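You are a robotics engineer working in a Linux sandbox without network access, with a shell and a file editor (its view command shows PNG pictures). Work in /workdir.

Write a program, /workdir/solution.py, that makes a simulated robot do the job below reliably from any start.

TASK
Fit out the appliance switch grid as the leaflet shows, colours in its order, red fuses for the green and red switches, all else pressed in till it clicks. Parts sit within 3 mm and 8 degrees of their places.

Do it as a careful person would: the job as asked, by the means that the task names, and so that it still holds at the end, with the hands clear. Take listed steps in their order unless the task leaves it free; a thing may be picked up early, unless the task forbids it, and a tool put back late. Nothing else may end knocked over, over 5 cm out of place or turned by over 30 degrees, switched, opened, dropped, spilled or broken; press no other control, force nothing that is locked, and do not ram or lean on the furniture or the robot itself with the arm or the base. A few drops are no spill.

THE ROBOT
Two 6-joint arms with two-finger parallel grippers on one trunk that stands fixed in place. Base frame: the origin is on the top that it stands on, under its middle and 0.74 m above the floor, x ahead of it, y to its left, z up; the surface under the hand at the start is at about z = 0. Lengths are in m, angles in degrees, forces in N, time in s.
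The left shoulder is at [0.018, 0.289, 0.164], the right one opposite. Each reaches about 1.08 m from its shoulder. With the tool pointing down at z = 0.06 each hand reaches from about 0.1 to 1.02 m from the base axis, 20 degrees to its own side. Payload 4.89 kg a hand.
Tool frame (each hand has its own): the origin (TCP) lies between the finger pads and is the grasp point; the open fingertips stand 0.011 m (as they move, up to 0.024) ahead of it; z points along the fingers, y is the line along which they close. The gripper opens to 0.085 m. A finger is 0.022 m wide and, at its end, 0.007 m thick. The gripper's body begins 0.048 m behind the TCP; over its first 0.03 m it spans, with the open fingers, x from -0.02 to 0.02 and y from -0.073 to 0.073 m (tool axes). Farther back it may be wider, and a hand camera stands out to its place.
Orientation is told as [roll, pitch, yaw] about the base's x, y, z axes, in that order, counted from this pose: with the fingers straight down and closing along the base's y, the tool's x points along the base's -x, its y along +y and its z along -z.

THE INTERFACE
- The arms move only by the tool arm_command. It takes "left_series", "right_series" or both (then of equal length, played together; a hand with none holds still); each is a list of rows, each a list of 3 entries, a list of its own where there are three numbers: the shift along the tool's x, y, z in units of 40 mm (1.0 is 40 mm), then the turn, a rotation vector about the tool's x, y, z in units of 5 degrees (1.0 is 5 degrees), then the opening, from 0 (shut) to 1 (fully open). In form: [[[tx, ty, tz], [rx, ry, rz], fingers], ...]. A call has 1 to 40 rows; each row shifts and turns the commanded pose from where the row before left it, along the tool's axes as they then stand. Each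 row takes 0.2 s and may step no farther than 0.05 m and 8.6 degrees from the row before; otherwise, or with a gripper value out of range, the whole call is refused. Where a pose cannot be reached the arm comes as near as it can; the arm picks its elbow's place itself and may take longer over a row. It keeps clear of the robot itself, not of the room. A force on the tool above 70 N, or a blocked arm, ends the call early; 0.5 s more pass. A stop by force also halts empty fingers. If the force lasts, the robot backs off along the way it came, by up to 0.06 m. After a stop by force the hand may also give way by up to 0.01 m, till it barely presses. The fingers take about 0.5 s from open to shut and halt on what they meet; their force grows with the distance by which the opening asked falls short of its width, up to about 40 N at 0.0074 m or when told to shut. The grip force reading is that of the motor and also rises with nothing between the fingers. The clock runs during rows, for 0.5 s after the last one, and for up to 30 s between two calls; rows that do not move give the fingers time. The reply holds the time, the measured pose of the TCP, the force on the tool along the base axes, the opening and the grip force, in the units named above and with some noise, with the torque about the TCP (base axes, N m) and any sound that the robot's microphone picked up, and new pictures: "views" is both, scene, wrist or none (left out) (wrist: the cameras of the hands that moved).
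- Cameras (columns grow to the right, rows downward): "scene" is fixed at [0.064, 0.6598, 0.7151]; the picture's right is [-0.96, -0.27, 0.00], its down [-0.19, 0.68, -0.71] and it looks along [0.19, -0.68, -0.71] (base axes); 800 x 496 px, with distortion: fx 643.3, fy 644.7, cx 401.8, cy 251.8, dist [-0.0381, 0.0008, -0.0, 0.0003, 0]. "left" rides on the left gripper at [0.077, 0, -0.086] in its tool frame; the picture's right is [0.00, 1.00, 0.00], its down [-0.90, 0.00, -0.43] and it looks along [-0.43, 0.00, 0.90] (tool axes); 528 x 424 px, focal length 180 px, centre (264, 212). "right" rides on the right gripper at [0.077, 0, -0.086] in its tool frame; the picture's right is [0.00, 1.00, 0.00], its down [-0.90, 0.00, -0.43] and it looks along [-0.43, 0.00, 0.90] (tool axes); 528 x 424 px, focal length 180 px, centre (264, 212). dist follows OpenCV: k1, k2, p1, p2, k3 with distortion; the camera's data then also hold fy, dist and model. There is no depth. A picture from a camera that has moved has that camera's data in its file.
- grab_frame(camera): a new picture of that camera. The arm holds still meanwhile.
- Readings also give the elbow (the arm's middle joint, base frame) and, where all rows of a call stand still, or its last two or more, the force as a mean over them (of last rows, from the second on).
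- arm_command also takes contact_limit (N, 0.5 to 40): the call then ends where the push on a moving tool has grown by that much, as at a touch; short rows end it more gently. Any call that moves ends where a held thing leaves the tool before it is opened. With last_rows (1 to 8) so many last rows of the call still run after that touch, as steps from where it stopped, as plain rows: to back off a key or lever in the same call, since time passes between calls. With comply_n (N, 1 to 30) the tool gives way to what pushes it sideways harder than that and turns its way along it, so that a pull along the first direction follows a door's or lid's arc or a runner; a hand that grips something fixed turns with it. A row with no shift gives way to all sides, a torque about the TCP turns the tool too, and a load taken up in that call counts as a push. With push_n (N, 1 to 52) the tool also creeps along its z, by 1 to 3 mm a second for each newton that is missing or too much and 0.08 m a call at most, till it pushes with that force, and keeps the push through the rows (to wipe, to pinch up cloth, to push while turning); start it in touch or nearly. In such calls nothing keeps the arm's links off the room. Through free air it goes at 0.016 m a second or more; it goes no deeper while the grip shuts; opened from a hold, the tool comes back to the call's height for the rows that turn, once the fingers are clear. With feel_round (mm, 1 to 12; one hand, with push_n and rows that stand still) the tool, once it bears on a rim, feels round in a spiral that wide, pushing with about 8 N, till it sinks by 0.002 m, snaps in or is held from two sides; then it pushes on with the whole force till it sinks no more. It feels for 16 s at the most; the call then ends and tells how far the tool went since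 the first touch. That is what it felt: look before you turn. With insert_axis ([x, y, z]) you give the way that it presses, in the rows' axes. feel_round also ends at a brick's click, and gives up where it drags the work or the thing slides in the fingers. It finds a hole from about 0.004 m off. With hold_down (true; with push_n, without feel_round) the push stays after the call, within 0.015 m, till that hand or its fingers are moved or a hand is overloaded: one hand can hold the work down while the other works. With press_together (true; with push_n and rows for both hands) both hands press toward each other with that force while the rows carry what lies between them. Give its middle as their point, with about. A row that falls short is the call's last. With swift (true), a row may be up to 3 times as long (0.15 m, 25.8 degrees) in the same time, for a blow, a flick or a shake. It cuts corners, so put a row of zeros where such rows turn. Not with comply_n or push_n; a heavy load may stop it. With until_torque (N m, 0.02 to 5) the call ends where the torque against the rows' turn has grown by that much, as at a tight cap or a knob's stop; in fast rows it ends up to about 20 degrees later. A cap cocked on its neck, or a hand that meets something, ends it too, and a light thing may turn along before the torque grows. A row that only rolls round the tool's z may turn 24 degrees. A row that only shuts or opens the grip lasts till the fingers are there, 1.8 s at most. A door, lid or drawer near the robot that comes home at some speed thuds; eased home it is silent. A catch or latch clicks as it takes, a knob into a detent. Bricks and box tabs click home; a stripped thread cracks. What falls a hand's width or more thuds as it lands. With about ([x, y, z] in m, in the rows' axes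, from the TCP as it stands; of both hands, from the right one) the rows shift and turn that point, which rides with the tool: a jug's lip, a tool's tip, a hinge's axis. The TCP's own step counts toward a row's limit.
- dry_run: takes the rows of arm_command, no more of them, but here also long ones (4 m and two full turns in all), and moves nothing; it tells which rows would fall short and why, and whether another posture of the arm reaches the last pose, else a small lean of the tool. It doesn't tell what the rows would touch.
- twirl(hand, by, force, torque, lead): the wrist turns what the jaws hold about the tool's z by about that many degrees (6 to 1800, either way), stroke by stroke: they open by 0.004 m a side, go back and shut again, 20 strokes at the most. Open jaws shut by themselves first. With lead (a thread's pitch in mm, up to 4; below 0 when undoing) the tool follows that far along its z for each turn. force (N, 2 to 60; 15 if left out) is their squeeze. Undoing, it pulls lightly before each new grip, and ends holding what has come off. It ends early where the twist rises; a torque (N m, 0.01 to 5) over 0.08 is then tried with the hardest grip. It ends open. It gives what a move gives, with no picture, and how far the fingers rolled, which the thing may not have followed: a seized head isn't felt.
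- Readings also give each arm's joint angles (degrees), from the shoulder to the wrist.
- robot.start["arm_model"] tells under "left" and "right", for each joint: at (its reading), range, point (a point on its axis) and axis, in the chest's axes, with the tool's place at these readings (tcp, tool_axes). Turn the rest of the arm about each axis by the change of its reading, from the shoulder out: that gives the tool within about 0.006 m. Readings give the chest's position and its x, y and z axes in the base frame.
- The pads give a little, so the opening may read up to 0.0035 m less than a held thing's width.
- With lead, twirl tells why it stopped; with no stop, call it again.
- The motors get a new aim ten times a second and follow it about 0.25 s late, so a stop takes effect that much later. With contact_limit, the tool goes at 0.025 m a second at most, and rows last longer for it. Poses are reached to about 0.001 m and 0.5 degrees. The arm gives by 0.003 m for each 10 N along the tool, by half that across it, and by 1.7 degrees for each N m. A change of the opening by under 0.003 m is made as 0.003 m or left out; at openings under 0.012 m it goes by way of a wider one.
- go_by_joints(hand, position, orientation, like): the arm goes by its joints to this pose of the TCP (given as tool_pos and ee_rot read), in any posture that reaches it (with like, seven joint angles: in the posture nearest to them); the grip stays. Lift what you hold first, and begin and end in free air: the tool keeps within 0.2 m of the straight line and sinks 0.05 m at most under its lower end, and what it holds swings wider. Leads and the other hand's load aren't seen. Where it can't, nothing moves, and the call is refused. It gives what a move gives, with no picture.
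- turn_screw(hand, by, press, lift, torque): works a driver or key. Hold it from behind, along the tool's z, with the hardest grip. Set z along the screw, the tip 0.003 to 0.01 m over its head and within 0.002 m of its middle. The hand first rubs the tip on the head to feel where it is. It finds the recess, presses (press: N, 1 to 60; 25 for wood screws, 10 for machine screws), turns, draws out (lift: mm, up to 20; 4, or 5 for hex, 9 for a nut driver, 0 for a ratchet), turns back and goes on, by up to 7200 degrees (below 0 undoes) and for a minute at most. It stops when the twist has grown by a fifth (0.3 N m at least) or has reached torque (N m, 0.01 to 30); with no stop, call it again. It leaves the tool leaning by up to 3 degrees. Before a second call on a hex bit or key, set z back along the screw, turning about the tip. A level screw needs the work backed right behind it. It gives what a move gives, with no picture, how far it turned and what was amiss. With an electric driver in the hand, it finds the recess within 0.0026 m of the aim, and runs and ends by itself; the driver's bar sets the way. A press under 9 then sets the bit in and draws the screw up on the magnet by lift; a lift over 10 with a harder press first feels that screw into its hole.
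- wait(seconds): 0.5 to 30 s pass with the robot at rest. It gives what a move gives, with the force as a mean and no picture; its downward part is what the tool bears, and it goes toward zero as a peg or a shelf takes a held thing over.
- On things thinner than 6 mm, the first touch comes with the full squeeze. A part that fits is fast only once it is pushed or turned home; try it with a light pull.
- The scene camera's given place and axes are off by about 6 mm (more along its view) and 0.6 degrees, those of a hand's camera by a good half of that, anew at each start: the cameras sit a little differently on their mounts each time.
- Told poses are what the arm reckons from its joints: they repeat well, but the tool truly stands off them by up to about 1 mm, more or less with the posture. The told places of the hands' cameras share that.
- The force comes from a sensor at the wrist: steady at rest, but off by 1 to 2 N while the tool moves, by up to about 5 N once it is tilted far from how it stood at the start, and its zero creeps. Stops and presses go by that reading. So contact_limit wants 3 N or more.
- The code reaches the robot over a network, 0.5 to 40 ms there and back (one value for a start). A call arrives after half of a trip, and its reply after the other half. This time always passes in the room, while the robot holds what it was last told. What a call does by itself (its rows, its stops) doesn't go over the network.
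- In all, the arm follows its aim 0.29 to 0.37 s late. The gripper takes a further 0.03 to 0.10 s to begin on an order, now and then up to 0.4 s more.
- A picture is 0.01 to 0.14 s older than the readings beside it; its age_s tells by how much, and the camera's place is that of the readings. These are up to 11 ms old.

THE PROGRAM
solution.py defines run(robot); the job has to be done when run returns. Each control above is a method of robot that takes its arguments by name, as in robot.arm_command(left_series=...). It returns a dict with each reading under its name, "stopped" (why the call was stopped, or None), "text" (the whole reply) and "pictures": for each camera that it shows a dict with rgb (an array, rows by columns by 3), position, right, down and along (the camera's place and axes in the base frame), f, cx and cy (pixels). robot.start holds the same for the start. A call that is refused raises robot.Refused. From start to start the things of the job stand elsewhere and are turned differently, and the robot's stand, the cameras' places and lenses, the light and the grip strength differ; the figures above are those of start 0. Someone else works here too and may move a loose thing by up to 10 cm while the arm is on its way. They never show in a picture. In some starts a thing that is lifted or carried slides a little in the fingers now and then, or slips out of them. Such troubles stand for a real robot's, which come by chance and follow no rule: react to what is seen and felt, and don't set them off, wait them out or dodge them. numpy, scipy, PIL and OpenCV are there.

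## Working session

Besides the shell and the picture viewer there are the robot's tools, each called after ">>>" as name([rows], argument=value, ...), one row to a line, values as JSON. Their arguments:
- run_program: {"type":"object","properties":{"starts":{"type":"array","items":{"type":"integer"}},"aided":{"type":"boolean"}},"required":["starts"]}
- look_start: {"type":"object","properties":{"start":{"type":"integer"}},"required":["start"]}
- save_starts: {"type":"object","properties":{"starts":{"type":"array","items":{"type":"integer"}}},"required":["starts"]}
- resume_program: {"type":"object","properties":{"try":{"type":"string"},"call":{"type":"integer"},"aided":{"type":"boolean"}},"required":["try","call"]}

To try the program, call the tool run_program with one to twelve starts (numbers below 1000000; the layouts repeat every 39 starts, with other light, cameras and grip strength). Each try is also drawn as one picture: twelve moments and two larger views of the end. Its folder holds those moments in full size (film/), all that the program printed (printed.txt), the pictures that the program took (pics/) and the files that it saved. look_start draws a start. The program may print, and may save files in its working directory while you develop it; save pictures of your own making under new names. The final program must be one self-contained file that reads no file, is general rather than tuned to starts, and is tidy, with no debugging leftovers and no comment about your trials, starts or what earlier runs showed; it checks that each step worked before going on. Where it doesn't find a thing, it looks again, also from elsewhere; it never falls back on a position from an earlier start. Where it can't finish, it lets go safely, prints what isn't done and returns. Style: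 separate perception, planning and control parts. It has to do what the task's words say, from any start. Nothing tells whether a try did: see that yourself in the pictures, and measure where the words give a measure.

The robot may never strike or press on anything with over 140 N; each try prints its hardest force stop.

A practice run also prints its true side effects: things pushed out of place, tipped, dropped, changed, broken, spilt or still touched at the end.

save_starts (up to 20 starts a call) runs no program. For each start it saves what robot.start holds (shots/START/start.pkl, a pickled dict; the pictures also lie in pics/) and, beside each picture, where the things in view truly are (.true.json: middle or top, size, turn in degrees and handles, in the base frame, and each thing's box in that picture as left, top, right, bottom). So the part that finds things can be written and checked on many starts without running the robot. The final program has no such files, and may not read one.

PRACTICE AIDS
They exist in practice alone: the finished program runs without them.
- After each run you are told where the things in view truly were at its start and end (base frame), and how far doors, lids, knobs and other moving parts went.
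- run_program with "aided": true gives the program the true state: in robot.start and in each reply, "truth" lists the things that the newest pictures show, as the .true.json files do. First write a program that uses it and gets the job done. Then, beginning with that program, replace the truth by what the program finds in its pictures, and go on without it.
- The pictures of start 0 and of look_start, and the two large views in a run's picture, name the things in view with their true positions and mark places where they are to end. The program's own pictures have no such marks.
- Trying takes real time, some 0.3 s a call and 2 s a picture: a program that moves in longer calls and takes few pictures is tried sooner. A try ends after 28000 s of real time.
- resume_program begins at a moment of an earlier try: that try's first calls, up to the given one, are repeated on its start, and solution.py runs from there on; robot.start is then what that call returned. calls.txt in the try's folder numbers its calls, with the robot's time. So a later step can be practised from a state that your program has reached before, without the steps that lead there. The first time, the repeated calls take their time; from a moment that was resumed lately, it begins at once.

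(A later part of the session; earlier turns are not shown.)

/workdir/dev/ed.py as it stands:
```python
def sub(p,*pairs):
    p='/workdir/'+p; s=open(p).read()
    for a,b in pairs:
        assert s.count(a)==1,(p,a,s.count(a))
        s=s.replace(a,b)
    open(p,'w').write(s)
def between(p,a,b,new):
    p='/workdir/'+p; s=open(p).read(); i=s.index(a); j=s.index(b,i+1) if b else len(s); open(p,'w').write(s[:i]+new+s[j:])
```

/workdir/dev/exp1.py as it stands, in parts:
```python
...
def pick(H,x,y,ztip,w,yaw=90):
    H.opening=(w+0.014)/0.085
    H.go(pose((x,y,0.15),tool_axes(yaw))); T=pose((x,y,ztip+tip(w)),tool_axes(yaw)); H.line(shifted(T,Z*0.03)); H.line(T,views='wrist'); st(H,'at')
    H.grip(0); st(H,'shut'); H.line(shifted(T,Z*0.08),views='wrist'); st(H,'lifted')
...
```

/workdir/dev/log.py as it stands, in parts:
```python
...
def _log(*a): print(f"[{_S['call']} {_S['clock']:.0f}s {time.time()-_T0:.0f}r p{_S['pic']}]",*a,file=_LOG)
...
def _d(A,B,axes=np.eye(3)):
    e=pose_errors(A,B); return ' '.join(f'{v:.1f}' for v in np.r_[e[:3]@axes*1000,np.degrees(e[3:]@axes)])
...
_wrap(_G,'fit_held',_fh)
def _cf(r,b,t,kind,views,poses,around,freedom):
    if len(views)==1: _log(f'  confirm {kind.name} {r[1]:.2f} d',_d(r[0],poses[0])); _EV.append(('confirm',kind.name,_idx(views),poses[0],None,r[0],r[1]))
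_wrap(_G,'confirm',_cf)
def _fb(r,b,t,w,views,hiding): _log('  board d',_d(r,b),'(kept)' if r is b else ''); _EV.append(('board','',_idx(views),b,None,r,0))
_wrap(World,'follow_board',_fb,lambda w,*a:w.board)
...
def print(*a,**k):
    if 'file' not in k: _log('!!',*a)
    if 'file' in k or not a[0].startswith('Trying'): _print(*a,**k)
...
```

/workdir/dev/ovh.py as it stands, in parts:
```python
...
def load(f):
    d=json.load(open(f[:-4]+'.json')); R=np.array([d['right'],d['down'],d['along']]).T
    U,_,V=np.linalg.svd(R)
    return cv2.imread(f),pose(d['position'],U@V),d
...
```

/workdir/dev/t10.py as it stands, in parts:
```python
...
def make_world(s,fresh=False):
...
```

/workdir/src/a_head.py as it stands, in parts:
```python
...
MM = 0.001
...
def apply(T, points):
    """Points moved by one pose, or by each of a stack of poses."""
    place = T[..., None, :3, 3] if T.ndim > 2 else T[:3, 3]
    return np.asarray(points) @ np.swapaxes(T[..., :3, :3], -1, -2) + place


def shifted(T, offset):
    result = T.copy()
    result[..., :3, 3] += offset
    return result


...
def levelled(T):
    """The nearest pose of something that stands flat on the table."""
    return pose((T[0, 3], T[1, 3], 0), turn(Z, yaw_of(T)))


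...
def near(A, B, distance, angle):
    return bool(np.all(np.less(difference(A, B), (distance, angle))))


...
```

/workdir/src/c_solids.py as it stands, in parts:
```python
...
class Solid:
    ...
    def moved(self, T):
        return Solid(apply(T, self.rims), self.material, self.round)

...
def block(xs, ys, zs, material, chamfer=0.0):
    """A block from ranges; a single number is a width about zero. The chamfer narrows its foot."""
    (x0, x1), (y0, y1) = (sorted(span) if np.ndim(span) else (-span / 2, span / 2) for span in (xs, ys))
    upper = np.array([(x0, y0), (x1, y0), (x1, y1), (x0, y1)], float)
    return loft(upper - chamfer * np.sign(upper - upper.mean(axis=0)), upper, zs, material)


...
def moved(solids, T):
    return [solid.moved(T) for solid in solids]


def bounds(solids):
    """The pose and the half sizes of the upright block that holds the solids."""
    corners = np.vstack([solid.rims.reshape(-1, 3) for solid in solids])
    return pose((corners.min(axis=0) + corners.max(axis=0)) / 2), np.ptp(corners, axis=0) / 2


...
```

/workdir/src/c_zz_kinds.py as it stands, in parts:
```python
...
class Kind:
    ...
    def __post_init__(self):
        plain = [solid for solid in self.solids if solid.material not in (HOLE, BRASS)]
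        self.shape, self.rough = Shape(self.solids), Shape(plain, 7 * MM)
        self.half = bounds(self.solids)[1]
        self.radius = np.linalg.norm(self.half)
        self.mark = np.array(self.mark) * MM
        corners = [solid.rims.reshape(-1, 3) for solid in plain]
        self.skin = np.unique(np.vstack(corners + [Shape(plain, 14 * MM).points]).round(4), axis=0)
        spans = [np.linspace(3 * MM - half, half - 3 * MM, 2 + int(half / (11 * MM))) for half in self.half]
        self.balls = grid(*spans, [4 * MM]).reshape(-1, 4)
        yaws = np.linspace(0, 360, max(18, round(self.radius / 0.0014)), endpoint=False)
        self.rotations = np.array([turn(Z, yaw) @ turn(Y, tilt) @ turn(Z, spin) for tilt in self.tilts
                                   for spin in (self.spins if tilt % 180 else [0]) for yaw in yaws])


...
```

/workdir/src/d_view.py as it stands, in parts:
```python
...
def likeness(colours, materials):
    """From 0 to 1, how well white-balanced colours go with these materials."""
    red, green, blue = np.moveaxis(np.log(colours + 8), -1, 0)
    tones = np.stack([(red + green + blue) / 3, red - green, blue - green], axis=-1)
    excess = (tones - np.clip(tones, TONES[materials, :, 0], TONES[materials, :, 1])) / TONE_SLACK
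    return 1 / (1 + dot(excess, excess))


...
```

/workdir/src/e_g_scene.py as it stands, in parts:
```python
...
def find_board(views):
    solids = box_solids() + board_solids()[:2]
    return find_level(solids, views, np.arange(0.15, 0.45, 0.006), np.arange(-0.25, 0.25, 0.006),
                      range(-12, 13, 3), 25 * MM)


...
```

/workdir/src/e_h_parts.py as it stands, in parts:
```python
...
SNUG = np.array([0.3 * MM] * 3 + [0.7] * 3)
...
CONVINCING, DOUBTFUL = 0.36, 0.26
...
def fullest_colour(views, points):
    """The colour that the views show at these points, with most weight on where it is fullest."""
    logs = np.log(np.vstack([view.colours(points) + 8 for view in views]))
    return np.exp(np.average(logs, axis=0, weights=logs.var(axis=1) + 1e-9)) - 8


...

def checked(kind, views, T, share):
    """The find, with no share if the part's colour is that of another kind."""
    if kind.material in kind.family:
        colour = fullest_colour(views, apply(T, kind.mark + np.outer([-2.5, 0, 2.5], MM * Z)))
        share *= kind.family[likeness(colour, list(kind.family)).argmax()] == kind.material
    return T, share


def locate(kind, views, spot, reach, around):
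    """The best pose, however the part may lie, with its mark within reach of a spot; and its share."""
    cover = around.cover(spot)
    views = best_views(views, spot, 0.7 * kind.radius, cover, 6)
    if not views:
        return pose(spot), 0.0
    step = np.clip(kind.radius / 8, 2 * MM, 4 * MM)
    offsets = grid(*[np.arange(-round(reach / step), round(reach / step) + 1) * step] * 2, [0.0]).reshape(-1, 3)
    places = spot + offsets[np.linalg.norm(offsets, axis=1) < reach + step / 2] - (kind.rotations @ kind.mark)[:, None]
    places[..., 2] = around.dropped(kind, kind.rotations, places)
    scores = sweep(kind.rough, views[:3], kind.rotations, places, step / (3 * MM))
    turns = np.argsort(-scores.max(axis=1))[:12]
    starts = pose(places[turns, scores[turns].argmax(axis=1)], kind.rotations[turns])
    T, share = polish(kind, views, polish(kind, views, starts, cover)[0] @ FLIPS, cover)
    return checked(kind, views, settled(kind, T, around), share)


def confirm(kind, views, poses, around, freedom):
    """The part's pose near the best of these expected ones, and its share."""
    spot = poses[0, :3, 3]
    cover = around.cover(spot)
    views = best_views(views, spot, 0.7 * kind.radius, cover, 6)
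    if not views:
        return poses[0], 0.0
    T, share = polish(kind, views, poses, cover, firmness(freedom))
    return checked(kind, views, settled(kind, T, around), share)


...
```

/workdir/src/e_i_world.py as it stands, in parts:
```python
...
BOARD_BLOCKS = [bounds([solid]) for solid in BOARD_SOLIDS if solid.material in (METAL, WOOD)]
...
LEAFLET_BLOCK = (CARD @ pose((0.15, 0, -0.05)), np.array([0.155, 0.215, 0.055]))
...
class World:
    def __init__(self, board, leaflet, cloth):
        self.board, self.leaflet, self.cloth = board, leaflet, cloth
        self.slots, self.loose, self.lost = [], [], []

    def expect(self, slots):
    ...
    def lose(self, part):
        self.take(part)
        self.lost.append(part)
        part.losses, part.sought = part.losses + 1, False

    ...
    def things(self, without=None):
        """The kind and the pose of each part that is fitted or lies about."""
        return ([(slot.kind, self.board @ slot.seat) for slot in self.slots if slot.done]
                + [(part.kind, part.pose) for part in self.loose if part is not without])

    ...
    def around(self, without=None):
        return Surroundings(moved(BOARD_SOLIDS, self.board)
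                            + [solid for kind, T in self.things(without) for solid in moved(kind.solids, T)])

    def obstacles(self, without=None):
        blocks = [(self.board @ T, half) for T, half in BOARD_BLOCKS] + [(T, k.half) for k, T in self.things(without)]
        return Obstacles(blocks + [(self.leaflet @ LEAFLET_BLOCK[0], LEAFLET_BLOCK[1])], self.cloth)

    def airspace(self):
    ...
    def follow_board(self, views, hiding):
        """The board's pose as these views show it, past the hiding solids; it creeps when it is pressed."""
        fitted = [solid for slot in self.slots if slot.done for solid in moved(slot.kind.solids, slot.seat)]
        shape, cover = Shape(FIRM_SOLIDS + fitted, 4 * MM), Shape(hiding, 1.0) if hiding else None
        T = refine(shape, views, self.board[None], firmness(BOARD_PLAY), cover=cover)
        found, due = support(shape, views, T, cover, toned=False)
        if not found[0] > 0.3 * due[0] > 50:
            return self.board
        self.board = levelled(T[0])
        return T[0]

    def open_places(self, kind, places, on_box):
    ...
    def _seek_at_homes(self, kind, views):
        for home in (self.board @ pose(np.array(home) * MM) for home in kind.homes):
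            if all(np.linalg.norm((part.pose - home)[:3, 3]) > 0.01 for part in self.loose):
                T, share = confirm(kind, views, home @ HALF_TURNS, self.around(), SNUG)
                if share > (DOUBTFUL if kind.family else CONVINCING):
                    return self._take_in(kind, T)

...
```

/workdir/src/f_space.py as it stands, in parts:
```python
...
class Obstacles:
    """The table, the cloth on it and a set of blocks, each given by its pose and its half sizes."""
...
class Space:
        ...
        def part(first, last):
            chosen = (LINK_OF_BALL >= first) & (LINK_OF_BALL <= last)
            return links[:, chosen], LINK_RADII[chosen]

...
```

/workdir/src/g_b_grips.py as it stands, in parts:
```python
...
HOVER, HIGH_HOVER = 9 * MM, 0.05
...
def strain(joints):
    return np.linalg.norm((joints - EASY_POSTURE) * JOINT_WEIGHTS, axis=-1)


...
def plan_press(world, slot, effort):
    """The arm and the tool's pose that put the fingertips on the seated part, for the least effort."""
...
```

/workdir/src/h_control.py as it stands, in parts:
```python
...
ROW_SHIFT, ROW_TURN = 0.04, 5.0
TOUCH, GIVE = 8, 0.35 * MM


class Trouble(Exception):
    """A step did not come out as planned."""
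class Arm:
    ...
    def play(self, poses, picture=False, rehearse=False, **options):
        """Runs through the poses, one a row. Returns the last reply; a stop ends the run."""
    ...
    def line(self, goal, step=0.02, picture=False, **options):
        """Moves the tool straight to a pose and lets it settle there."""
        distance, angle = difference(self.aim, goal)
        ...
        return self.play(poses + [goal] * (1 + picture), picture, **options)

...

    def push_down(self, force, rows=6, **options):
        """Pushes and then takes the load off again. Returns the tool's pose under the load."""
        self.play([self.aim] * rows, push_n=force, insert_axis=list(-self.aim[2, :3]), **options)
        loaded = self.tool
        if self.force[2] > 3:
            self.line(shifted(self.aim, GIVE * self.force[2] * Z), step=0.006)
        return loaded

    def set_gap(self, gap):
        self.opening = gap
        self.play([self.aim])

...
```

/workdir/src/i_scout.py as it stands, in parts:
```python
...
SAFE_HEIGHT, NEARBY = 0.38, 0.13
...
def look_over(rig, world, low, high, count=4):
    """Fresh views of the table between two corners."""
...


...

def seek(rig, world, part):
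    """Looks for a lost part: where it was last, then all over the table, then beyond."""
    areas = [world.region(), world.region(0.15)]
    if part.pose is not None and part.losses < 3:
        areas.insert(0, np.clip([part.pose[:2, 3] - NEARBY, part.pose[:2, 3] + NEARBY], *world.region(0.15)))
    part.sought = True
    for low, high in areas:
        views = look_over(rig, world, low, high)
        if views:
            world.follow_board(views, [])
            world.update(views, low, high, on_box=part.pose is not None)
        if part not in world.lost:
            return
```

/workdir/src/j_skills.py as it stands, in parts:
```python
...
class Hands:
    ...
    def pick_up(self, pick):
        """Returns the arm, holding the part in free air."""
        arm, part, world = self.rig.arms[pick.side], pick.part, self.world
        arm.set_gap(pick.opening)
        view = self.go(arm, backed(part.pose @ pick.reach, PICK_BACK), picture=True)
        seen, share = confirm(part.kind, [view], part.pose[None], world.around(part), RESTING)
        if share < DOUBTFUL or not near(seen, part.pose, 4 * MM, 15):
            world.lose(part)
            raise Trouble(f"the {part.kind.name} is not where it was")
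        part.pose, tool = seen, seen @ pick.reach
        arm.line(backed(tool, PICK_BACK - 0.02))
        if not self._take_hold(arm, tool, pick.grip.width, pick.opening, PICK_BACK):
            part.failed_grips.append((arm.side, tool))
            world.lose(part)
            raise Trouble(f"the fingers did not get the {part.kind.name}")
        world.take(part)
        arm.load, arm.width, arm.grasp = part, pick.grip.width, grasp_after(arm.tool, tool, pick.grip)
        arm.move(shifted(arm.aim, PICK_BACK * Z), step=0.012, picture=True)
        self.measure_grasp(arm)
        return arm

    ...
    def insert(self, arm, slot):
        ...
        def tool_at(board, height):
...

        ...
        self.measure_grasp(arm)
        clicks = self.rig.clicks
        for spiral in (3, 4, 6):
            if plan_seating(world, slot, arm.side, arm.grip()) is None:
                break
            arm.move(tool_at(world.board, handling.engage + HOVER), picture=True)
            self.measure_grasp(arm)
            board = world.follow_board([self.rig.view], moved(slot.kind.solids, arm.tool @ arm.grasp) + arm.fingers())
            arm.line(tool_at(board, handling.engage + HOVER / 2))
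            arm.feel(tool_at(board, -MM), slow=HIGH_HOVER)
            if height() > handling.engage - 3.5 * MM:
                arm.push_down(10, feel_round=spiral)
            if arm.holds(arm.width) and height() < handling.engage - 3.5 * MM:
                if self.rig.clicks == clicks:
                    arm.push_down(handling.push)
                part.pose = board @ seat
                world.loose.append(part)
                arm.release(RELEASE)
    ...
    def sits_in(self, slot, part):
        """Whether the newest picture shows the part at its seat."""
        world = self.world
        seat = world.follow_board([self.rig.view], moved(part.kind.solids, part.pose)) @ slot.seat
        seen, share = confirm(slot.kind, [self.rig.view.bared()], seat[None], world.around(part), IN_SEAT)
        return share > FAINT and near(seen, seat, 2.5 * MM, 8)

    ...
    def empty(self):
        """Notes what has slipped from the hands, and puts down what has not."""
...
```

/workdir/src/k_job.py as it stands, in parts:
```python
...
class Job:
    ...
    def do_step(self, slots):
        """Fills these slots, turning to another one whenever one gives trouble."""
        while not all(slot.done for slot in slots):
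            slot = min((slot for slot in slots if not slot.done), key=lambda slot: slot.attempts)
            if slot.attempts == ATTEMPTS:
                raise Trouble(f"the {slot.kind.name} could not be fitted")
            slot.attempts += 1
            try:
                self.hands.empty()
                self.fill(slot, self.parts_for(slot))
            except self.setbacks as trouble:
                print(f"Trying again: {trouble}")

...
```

```bash
cd /workdir/dev && python - <<'E'
from ed import *
between('src/h_control.py','    def push_down','    def set_gap','''    def push_down(self, force, **options):
        """Pushes ever harder, up to this force or till a click, and takes the load off again.

        Returns the tool's pose under the load."""
        clicks = self.rig.clicks
        for stage in np.linspace(0, force, 1 + math.ceil(force / PUSH_STAGE))[1:]:
            reply = self.play([self.aim] * 5, push_n=float(stage), insert_axis=list(-self.aim[2, :3]), **options)
            if reply["stopped"] or self.rig.clicks > clicks:
                break
        loaded = self.tool
        if self.force[2] > 3:
            self.line(shifted(self.aim, GIVE * self.force[2] * Z), step=0.006)
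        return loaded

''')
sub('src/h_control.py',("TOUCH, GIVE = 8, 0.35 * MM\n","TOUCH, PUSH_STAGE, GIVE = 8, 18, 0.36 * MM\n"))
sub('src/e_h_parts.py',("""    return checked(kind, views, settled(kind, T, around), share)


def settled""","""    return settled(kind, T, around), share * (not by_colour or has_colour(kind, views, T))


def settled"""),
("def confirm(kind, views, poses, around, freedom):","def confirm(kind, views, poses, around, freedom, by_colour=False):"),
("    return checked(kind, views, settled(kind, T, around), share)","    return settled(kind, T, around), share * has_colour(kind, views, T)"))
between('src/e_h_parts.py','def checked(','def locate(','''def has_colour(kind, views, T):
    """Whether the part at this pose is not of another colour than its kind."""
    if kind.material not in kind.family:
        return True
    colour = fullest_colour(views, apply(T, kind.mark + np.outer([-2.5, 0, 2.5], MM * Z)))
    return kind.family[likeness(colour, list(kind.family)).argmax()] == kind.material


''')
sub('src/e_i_world.py',("self.around(), SNUG)","self.around(), SNUG, by_colour=True)"),
("""        blocks = [(self.board @ T, half) for T, half in BOARD_BLOCKS] + [(T, k.half) for k, T in self.things(without)]
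        return Obstacles(blocks + [(self.leaflet @ LEAFLET_BLOCK[0], LEAFLET_BLOCK[1])], self.cloth)
""","""        groups = [(BOARD_BLOCKS, self.board), ([LEAFLET_BLOCK], self.leaflet)]
        groups += [(kind.blocks, T) for kind, T in self.things(without)]
        return Obstacles([(T @ place, half) for blocks, T in groups for place, half in blocks], self.cloth)
"""),
('''        """The board's pose as these views show it, past the hiding solids; it creeps when it is pressed."""''',
'''        """The board's pose as these views show it past the hiding solids, or None; it creeps when it is pressed."""'''),
("""        if not found[0] > 0.3 * due[0] > 50:
            return self.board
        self.board = levelled(T[0])
        return T[0]
""","""        self.board_share = found[0] / (due[0] + 50)
        if self.board_share < DOUBTFUL:
            return None
        self.board = levelled(T[0])
        return T[0]
"""),
("        self.slots, self.loose, self.lost = [], [], []\n","        self.board_share = 1.0\n        self.slots, self.loose, self.lost = [], [], []\n"))
sub('src/c_zz_kinds.py',("        self.half = bounds(self.solids)[1]\n","        self.half = bounds(self.solids)[1]\n        self.blocks = [block for block in (bounds([solid]) for solid in plain) if block[1].min() > 0.5 * MM]\n"))
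sub('src/j_skills.py',("""        if share < DOUBTFUL or not near(seen, part.pose, 4 * MM, 15):
            world.lose(part)
            raise Trouble(f"the {part.kind.name} is not where it was")
        part.pose, tool = seen, seen @ pick.reach
""","""        if share > DOUBTFUL and near(seen, part.pose, 4 * MM, 15):
            part.pose = seen
        elif len(part.failed_grips) < 2:
            part.failed_grips.append((arm.side, arm.tool))
            world.lose(part)
            raise Trouble(f"the {part.kind.name} is not where it was")
        tool = part.pose @ pick.reach
"""),
("""            arm.line(tool_at(board, handling.engage + HOVER / 2))
""","""            if board is None:
                break
            arm.line(tool_at(board, handling.engage + HOVER / 2))
"""),
("""        seat = world.follow_board([self.rig.view], moved(part.kind.solids, part.pose)) @ slot.seat
""","""        board = world.follow_board([self.rig.view], moved(part.kind.solids, part.pose))
        seat = (world.board if board is None else board) @ slot.seat
"""))
sub('src/i_scout.py',("""            world.follow_board(views, [])
""",""),
("def seek(",'''def regain_board(rig, world):
    """Finds the board anew after a view did not show it in its place."""
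    views = look_over(rig, world, world.board[:2, 3] - NEARBY, world.board[:2, 3] + NEARBY, 3)
    if world.follow_board(views, []) is None or world.board_share < CONVINCING:
        world.board = find_board(views)[0]
        if world.follow_board(views, []) is None:
            raise Trouble("the box is not to be seen")


def seek('''))
sub('src/k_job.py',("                self.hands.empty()\n","                self.hands.empty()\n                if self.world.board_share < DOUBTFUL:\n                    regain_board(self.rig, self.world)\n"))
sub('dev/log.py',("_log('  board d',_d(r,b),'(kept)' if r is b else '')","_log(f'  board {w.board_share:.2f} d','NONE' if r is None else _d(r,b))"),
("def _cf(r,b,t,kind,views,poses,around,freedom):","def _cf(r,b,t,kind,views,poses,around,freedom,**k):"))
E
python - <<'E'
from t10 import *
W,V,order=make_world(79)
for s in W.slots:
    if s.kind.handling.press: r=plan_press(W,s,lambda side,j:strain(j)); print(r and r[0],end='; ')
    s.done=True
E
cd .. && ./build.sh dev/log.py
```

```text
right; right; left; left; left; left; left; right; right; left; left; left; right; right; right; 
```

>>> run_program(starts=[92,93,79,94])

```text
start 92: the program ran to its end; ended at 592 s after 296 calls; force stops 0; side effects: gs holder is still touched; picture: runs/019_start92/film.png
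truly, at the start (base frame, m): blue fridge switch middle [0.245, 0.227, 0.034], turned -90.0 degrees; fuse holder middle [0.297, 0.146, 0.024], turned 13.0 degrees; fuse cap middle [0.458, 0.037, 0.021], turned -4.0 degrees; green hood switch middle [0.157, 0.124, 0.013], turned 72.0 degrees; fuse holder middle [0.308, 0.206, 0.024], turned 21.0 degrees; fuse cap middle [0.203, 0.123, 0.021], turned 89.0 degrees; yellow washer switch middle [0.245, 0.273, 0.034], turned -90.0 degrees; fuse holder middle [0.18, 0.192, 0.019], turned -115.0 degrees; fuse cap middle [0.286, -0.202, 0.021], turned 92.0 degrees; red hob switch middle [0.245, 0.181, 0.034], turned -90.0 degrees; fuse holder middle [0.344, 0.276, 0.024], turned -69.0 degrees; fuse cap middle [0.272, -0.244, 0.021], turned 71.0 degrees; cover plate middle [0.41, 0.21, 0.024], turned -90.0 degrees; cover plate middle [0.41, -0.19, 0.024], turned -90.0 degrees; name strip middle [0.42, 0.01, 0.025], turned -90.0 degrees; switch grid leaflet middle [0.626, -0.009, 0.133], turned -87.0 degrees
truly, at the end (base frame, m): red fuse middle [0.24, -0.115, 0.025], turned -90.0 degrees; blue fridge switch middle [0.243, 0.051, 0.046], turned -90.0 degrees; fuse holder middle [0.339, 0.023, 0.043], turned 90.0 degrees; fuse cap middle [0.458, 0.037, 0.021], turned -4.0 degrees; green hood switch middle [0.243, 0.023, 0.046], turned -90.0 degrees; fuse holder middle [0.339, 0.051, 0.043], turned 91.0 degrees; fuse cap middle [0.203, 0.123, 0.021], turned 89.0 degrees; yellow washer switch middle [0.243, -0.005, 0.046], turned -90.0 degrees; fuse holder middle [0.056, -0.235, 0.467], turned 44.0 degrees; fuse cap middle [0.286, -0.202, 0.021], turned 92.0 degrees; red hob switch middle [0.243, -0.033, 0.046], turned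 -90.0 degrees; fuse holder middle [0.339, -0.005, 0.044], turned 89.0 degrees; fuse cap middle [0.272, -0.244, 0.021], turned 71.0 degrees; cover plate middle [0.41, 0.21, 0.024], turned -90.0 degrees; cover plate middle [0.41, -0.19, 0.024], turned -90.0 degrees; name strip middle [0.42, 0.01, 0.025], turned -90.0 degrees
Stopping: the fuse holder could not be fitted
While clearing the hands: there is no free way
While clearing the hands: there is no free way
Not fitted: fuse holder, cover plate, cover plate, brown fuse, red fuse, brown fuse, red fuse, fuse cap, fuse cap, fuse cap, fuse cap, name strip

start 93: the program ran to its end; ended at 1570 s after 820 calls; force stops 0; side effects: none; picture: runs/019_start93/film.png
truly, at the start (base frame, m): brown fuse middle [0.24, -0.157, 0.025], turned -90.0 degrees; red fuse middle [0.24, -0.115, 0.025], turned -90.0 degrees; brown fuse middle [0.24, -0.199, 0.025], turned -90.0 degrees; blue fridge switch middle [0.163, 0.094, 0.013], turned 58.0 degrees; fuse holder middle [0.21, 0.186, 0.024], turned 100.0 degrees; fuse cap middle [0.174, -0.024, 0.009], turned -166.0 degrees; green hood switch middle [0.479, 0.019, 0.017], turned 0.0 degrees; fuse holder middle [0.315, 0.134, 0.024], turned 66.0 degrees; fuse cap middle [0.455, -0.078, 0.021], turned 162.0 degrees; yellow washer switch middle [0.234, 0.293, 0.025], turned -157.0 degrees; fuse holder middle [0.476, 0.188, 0.019], turned -10.0 degrees; fuse cap middle [0.317, -0.199, 0.021], turned 86.0 degrees; red hob switch middle [0.252, 0.125, 0.025], turned -114.0 degrees; fuse holder middle [0.304, 0.296, 0.024], turned -54.0 degrees; fuse cap middle [0.476, -0.216, 0.008], turned -91.0 degrees; cover plate middle [0.41, 0.21, 0.024], turned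 -90.0 degrees
truly, at the end (base frame, m): blue fridge switch middle [0.244, 0.053, 0.046], turned -90.0 degrees; fuse holder middle [0.34, 0.053, 0.043], turned -90.0 degrees; fuse cap middle [0.34, -0.003, 0.071], turned 125.0 degrees; green hood switch middle [0.244, 0.025, 0.046], turned 90.0 degrees; fuse holder middle [0.34, 0.025, 0.043], turned -90.0 degrees; fuse cap middle [0.34, 0.053, 0.071], turned -128.0 degrees; yellow washer switch middle [0.244, -0.003, 0.046], turned -90.0 degrees; fuse holder middle [0.34, -0.031, 0.043], turned 90.0 degrees; fuse cap middle [0.34, 0.025, 0.071], turned 157.0 degrees; red hob switch middle [0.244, -0.031, 0.046], turned -90.0 degrees; fuse holder middle [0.34, -0.003, 0.043], turned 90.0 degrees; fuse cap middle [0.34, -0.031, 0.071], turned 41.0 degrees; cover plate middle [0.34, 0.011, 0.056], turned -90.0 degrees; cover plate middle [0.244, 0.011, 0.056], turned -90.0 degrees; name strip middle [0.292, 0.011, 0.056], turned -90.0 degrees
All is fitted.

start 79: the program ran to its end; ended at 1274 s after 624 calls; force stops 0; side effects: none; picture: runs/019_start79/film.png
truly, at the start (base frame, m): blue fridge switch middle [0.174, 0.104, 0.013], turned -84.0 degrees; fuse holder middle [0.325, 0.135, 0.031], turned -90.0 degrees; fuse cap middle [0.189, -0.114, 0.009], turned 170.0 degrees; green hood switch middle [0.269, 0.137, 0.025], turned -141.0 degrees; fuse holder middle [0.325, 0.181, 0.031], turned -90.0 degrees; fuse cap middle [0.477, -0.043, 0.009], turned -71.0 degrees; yellow washer switch middle [0.235, 0.313, 0.02], turned 87.0 degrees; fuse holder middle [0.153, 0.234, 0.012], turned 143.0 degrees; fuse cap middle [0.27, -0.201, 0.021], turned 126.0 degrees; red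 hob switch middle [0.178, 0.169, 0.018], turned 176.0 degrees; fuse holder middle [0.319, 0.297, 0.024], turned -153.0 degrees; fuse cap middle [0.333, -0.194, 0.021], turned 122.0 degrees; cover plate middle [0.41, 0.21, 0.024], turned -90.0 degrees; cover plate middle [0.41, -0.19, 0.024], turned -90.0 degrees; name strip middle [0.477, 0.142, 0.007], turned -87.0 degrees; switch grid leaflet middle [0.616, 0.014, 0.133], turned -93.0 degrees
truly, at the end (base frame, m): blue fridge switch middle [0.192, 0.111, 0.013], turned -81.0 degrees; fuse holder middle [0.335, 0.136, 0.031], turned -91.0 degrees; fuse cap middle [0.189, -0.114, 0.009], turned 170.0 degrees; green hood switch middle [0.251, 0.027, 0.046], turned -91.0 degrees; fuse holder middle [0.336, 0.182, 0.031], turned -91.0 degrees; fuse cap middle [0.477, -0.043, 0.009], turned -71.0 degrees; yellow washer switch middle [0.25, -0.001, 0.046], turned -92.0 degrees; fuse holder middle [0.153, 0.234, 0.012], turned 143.0 degrees; fuse cap middle [0.274, -0.199, 0.021], turned 124.0 degrees; red hob switch middle [0.249, -0.029, 0.046], turned -91.0 degrees; fuse holder middle [0.331, 0.298, 0.024], turned -154.0 degrees; fuse cap middle [0.337, -0.193, 0.021], turned 121.0 degrees; cover plate middle [0.422, 0.209, 0.024], turned -91.0 degrees; cover plate middle [0.414, -0.191, 0.024], turned -91.0 degrees; name strip middle [0.485, 0.141, 0.007], turned -91.0 degrees
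Stopping: the blue switch could not be fitted
Not fitted: blue switch, fuse holder, fuse holder, fuse holder, fuse holder, cover plate, cover plate, brown fuse, red fuse, brown fuse, red fuse, fuse cap, fuse cap, fuse cap, fuse cap, name strip

start 94: the simulator could not run this start; take another
```

```bash
cd /workdir; ls runs | tail -8; wc -l src/*.py; cat build.sh; for s in 92 93 79; do echo == $s; wc -l runs/019_start$s/log.txt; grep -c '!!' runs/019_start$s/log.txt; done
```

```text
016_start81
017_start92
018_start92
018_start93
019_start79
019_start92
019_start93
019_start94
   100 src/a_head.py
   109 src/b_robot.py
    98 src/c_solids.py
    90 src/c_z_kit.py
   178 src/c_zz_kinds.py
   129 src/d_view.py
   183 src/e_fit.py
    86 src/e_g_scene.py
   200 src/e_h_parts.py
   134 src/e_i_world.py
   135 src/f_space.py
    91 src/g_a_looks.py
   230 src/g_b_grips.py
   188 src/h_control.py
    80 src/i_scout.py
   197 src/j_skills.py
   103 src/k_job.py
  2331 total
#!/bin/sh
cd /workdir; python - "$@" <<'P'
import glob,sys
parts=[open(f).read().strip('\n') for f in sorted(glob.glob('src/*.py'))+sys.argv[1:]]
open('solution.py','w').write('\n\n\n'.join(parts)+'\n')
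P
python -m py_compile solution.py
== 92
164 runs/019_start92/log.txt
12
== 93
401 runs/019_start93/log.txt
9
== 79
101 runs/019_start79/log.txt
10
```

```bash
cd /workdir; cat src/a_head.py src/b_robot.py
```

```text
import copy
import functools
import itertools
import math
from dataclasses import dataclass, field

import cv2
import numpy as np
from scipy import ndimage
from scipy.linalg import block_diag
from scipy.sparse import csr_matrix
from scipy.sparse.csgraph import dijkstra
from scipy.spatial.distance import cdist
from scipy.spatial.transform import Rotation

# ----------------------------------------------------------------------------
# Geometry: poses are 4 x 4 matrices, lengths are metres, angles are degrees
# ----------------------------------------------------------------------------

MM = 0.001
X, Y, Z = np.eye(3)
TOOL_DOWN = np.diag([-1.0, 1.0, -1.0])


def pose(position=(0, 0, 0), rotation=np.eye(3)):
    """One pose, or a stack of them if positions or rotations are stacked."""
    stack = np.broadcast_shapes(np.shape(position)[:-1], np.shape(rotation)[:-2])
    result = np.tile(np.eye(4), stack + (1, 1))
    result[..., :3, 3], result[..., :3, :3] = position, rotation
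    return result


def turn(axis, degrees):
    return Rotation.from_rotvec(np.asarray(axis, float) * math.radians(degrees)).as_matrix()


def inverse(T):
    return np.linalg.inv(T)


def apply(T, points):
    """Points moved by one pose, or by each of a stack of poses."""
    place = T[..., None, :3, 3] if T.ndim > 2 else T[:3, 3]
    return np.asarray(points) @ np.swapaxes(T[..., :3, :3], -1, -2) + place


def shifted(T, offset):
    result = T.copy()
    result[..., :3, 3] += offset
    return result


def dot(a, b):
    return (a * b).sum(axis=-1)


def unit(v):
    return v / np.maximum(np.linalg.norm(v, axis=-1, keepdims=True), 1e-12)


def yaw_of(T):
    return math.degrees(math.atan2(T[1, 0], T[0, 0]))


def levelled(T):
    """The nearest pose of something that stands flat on the table."""
    return pose((T[0, 3], T[1, 3], 0), turn(Z, yaw_of(T)))


def difference(A, B):
    """Distance and angle between two poses."""
    cosine = (np.trace(A[:3, :3].T @ B[:3, :3]) - 1) / 2
    return np.linalg.norm(A[:3, 3] - B[:3, 3]), math.degrees(math.acos(np.clip(cosine, -1, 1)))


def near(A, B, distance, angle):
    return bool(np.all(np.less(difference(A, B), (distance, angle))))


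def most_like(poses, T):
    """Of a stack of poses, the one that is turned most like T."""
    return poses[(poses[:, :3, :3] * T[:3, :3]).sum(axis=(1, 2)).argmax()]


def blend(A, B, count):
    """Poses on the straight way from A to B, without A and with B."""
    spin = Rotation.from_matrix(B[:3, :3] @ A[:3, :3].T).as_rotvec()
    share = np.arange(1, count + 1)[:, None] / count
    return pose(A[:3, 3] + share * (B[:3, 3] - A[:3, 3]), Rotation.from_rotvec(share * spin).as_matrix() @ A[:3, :3])


def grid(*spans):
    """All points of a grid; each span is a list of values."""
    return np.stack(np.meshgrid(*spans, indexing="ij"), axis=-1)


def tool_axes(yaw=0.0, pitch=0.0, roll=0.0):
    return turn(Z, yaw) @ turn(Y, pitch) @ turn(X, roll) @ TOOL_DOWN


# ----------------------------------------------------------------------------
# The robot's build: kinematics, and balls that fill out its links and hands
# ----------------------------------------------------------------------------

SIDES = ("left", "right")
MIRROR = {"left": np.array([1.0, 1.0, 1.0]), "right": np.array([1.0, -1.0, 1.0])}
SHOULDER = np.array([0.06, 0.42, 0.164])
UPPER_ARM, FOREARM, WRIST_OFFSET, WRIST_LINK, TOOL_LENGTH = 0.425, 0.392, 0.134, 0.1, 0.242
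JOINT_RANGE = np.array([[-70, 85], [-88, 100], [12, 161], [-60, 265], [18, 162], [-170, 170]])
PARKED = np.array([45.0, -40.0, 90.0, 50.0, 90.0, 0.0])
FULL_GAP = 0.085
CAMERA_PLACE = np.array([0.077, 0.0, -0.086])
CAMERA_MOUNT = pose(CAMERA_PLACE, turn(Y, -25.5) @ turn(Z, 90))

# Per link: its radius and the number of balls along it.
LINK_BALLS = ((0.075, 2), (0.06, 3), (0.06, 4), (0.05, 11), (0.06, 4),
              (0.042, 12), (0.042, 5), (0.042, 5), (0.042, 6))
LINK_OF_BALL = np.repeat(np.arange(len(LINK_BALLS)), [count for _, count in LINK_BALLS])
LINK_RADII = np.array([radius for radius, _ in LINK_BALLS])[LINK_OF_BALL]
PEDESTAL, UPPER_LINK, FOREARM_LINK, FLANGE = 0, 3, 5, 8
MAST = np.array([(x, y, 0.03, 0.04) for x in (-0.02, 0.015) for y in (-0.02, 0.02)]
                + [(-0.045 - 0.25 * rise, 0, 0.05 + rise, 0.025) for rise in np.linspace(0, 0.8, 25)])


def fingertip(gap):
    """How far the fingertips stand ahead of the TCP at this opening."""
    return math.sqrt(0.0571 ** 2 - (gap / 2 - 0.005) ** 2) - 0.032


def forward(side, joints):
    """Tool poses and the centres of the link balls for rows of joint angles."""
    q1, q2, q3, q4, q5, q6 = np.radians(np.atleast_2d(joints).T)[..., None]
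    out = np.cos(q1) * X - np.sin(q1) * Y
    across = np.cross(out, Z)
    shoulder = SHOULDER + 0 * out
    elbow = shoulder + UPPER_ARM * (np.sin(q2) * out + np.cos(q2) * Z)
    wrist1 = elbow + FOREARM * (np.sin(q2 + q3) * out + np.cos(q2 + q3) * Z)
    wrist2 = wrist1 + WRIST_OFFSET * across
    link = np.cos(q2 + q3 - q4) * out - np.sin(q2 + q3 - q4) * Z
    wrist3 = wrist2 + WRIST_LINK * link
    ahead = np.sin(q5) * np.cross(link, across) + np.cos(q5) * across
    x_axis = np.sin(q6) * np.cross(ahead, link) - np.cos(q6) * link
    flip = MIRROR[side]
    tools = np.tile(np.eye(4), (len(out), 1, 1))
    tools[:, :3, 0], tools[:, :3, 2] = x_axis * flip, ahead * flip
    tools[:, :3, 1] = np.cross(tools[:, :3, 2], tools[:, :3, 0])
    tools[:, :3, 3] = (wrist3 + TOOL_LENGTH * ahead) * flip
    ends = ((shoulder - 0.13 * Z, shoulder - 0.1 * Z), (shoulder - 0.06 * Z, shoulder + 0.02 * Z),
            (shoulder + 0.04 * across, shoulder + 0.16 * across),
            (shoulder + 0.138 * across, elbow + 0.138 * across), (elbow + 0.02 * across, elbow + 0.16 * across),
            (elbow + 0.007 * across, wrist1 + 0.007 * across), (wrist1 - 0.013 * across, wrist2),
            (wrist2 - 0.028 * link, wrist3), (wrist3 - 0.028 * ahead, wrist3 + 0.14 * ahead))
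    balls = [np.linspace(a, b, count, axis=1) for (a, b), (_, count) in zip(ends, LINK_BALLS)]
    return tools, np.concatenate(balls, axis=1) * flip


def joints_for(side, tools):
    """Joint angles for tool poses, with the elbow up; NaN where there are none."""
    tools = np.reshape(tools, (-1, 4, 4))
    x_axis, ahead, place = (tools[:, :3, column] * MIRROR[side] for column in (0, 2, 3))
    wrist = place - TOOL_LENGTH * ahead - SHOULDER
    radius = np.hypot(wrist[:, 0], wrist[:, 1])
    with np.errstate(invalid="ignore"):
        q1 = np.arctan2(-wrist[:, 1], wrist[:, 0]) - np.arcsin(WRIST_OFFSET / radius)
        out = np.outer(np.cos(q1), X) - np.outer(np.sin(q1), Y)
        q5 = np.arccos(dot(ahead, np.cross(out, Z)))
        slope = np.arctan2(-dot(ahead, out), -ahead[:, 2])
        link = np.cos(slope)[:, None] * out - np.outer(np.sin(slope), Z)
        reach, height = dot(wrist - WRIST_LINK * link, out), wrist[:, 2] - WRIST_LINK * link[:, 2]
        q3 = np.arccos((reach ** 2 + height ** 2 - UPPER_ARM ** 2 - FOREARM ** 2) / (2 * UPPER_ARM * FOREARM))
    q2 = np.arctan2(reach, height) - np.arctan2(FOREARM * np.sin(q3), UPPER_ARM + FOREARM * np.cos(q3))
    q6 = np.arctan2(dot(x_axis, np.cross(ahead, link)), -dot(x_axis, link))
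    return np.degrees(np.stack([q1, q2, q3, q2 + q3 - slope, q5, q6], axis=1))


def comfortable(joints):
    """Whether postures keep off the joints' limits and off the singular postures."""
    _, q2, q3, q4, _, _ = np.radians(joints.T)
    reach = UPPER_ARM * np.sin(q2) + FOREARM * np.sin(q2 + q3) + WRIST_LINK * np.cos(q2 + q3 - q4)
    return np.all((joints > JOINT_RANGE[:, 0]) & (joints < JOINT_RANGE[:, 1]), axis=1) & (reach > 0.07)


@functools.lru_cache(maxsize=None)
def hand_balls(gap_mm):
    """Rows of x, y, z and radius in the tool's frame; the last two are the camera and its stalk."""
    inner, tip = gap_mm / 2, fingertip(gap_mm * MM) / MM
    crank = math.asin((42.5 - inner) / 57.1) - 0.12
    knuckle, heel = (inner + 7.5, tip - 44.5), (inner + 25.5, tip - 51)
    driver = (30.6 + 31.7 * math.cos(crank), -83.5 + 31.7 * math.sin(crank))
    half = [(x, inner + y, tip - 1, 1.0) for x in (-10, 10) for y in (1, 6)]
    for back, radius, count in ((3.5, 3.5, 4), (8.5, 3.8, 4), (14, 4.4, 4), (20, 5.2, 3), (27, 6, 3), (34, 7, 2)):
        half += [(x, inner + radius, tip - back, radius) for x in np.linspace(radius - 11, 11 - radius, count)]
    for start, end, width, count in ((knuckle, heel, 7, 2), (heel, driver, 7, 2), (driver, (30, -83), 7, 2),
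                                     (knuckle, (13, -77), 13, 3)):
        for y, z in np.linspace(start, end, 5):
            half += [(x, y, z, 7.5) for x in np.linspace(-width, width, count)]
    half += [(0, 18, -70, 20), (14, 18, -88, 22), (-14, 18, -88, 22), (-40, 7, -94, 15), (-40, 7, -114, 15)]
    middle = [(-8, 0, -66, 19), (8, 0, -66, 19), (52, 0, -108, 16), (82, 0, -96, 23)]
    return np.vstack([half, np.array(half) * (1, -1, 1, 1), middle]) * MM


def other_side(side):
    return SIDES[side == "left"]


def placed(T, balls):
    return np.column_stack([apply(T, balls[:, :3]), balls[:, 3]])
```

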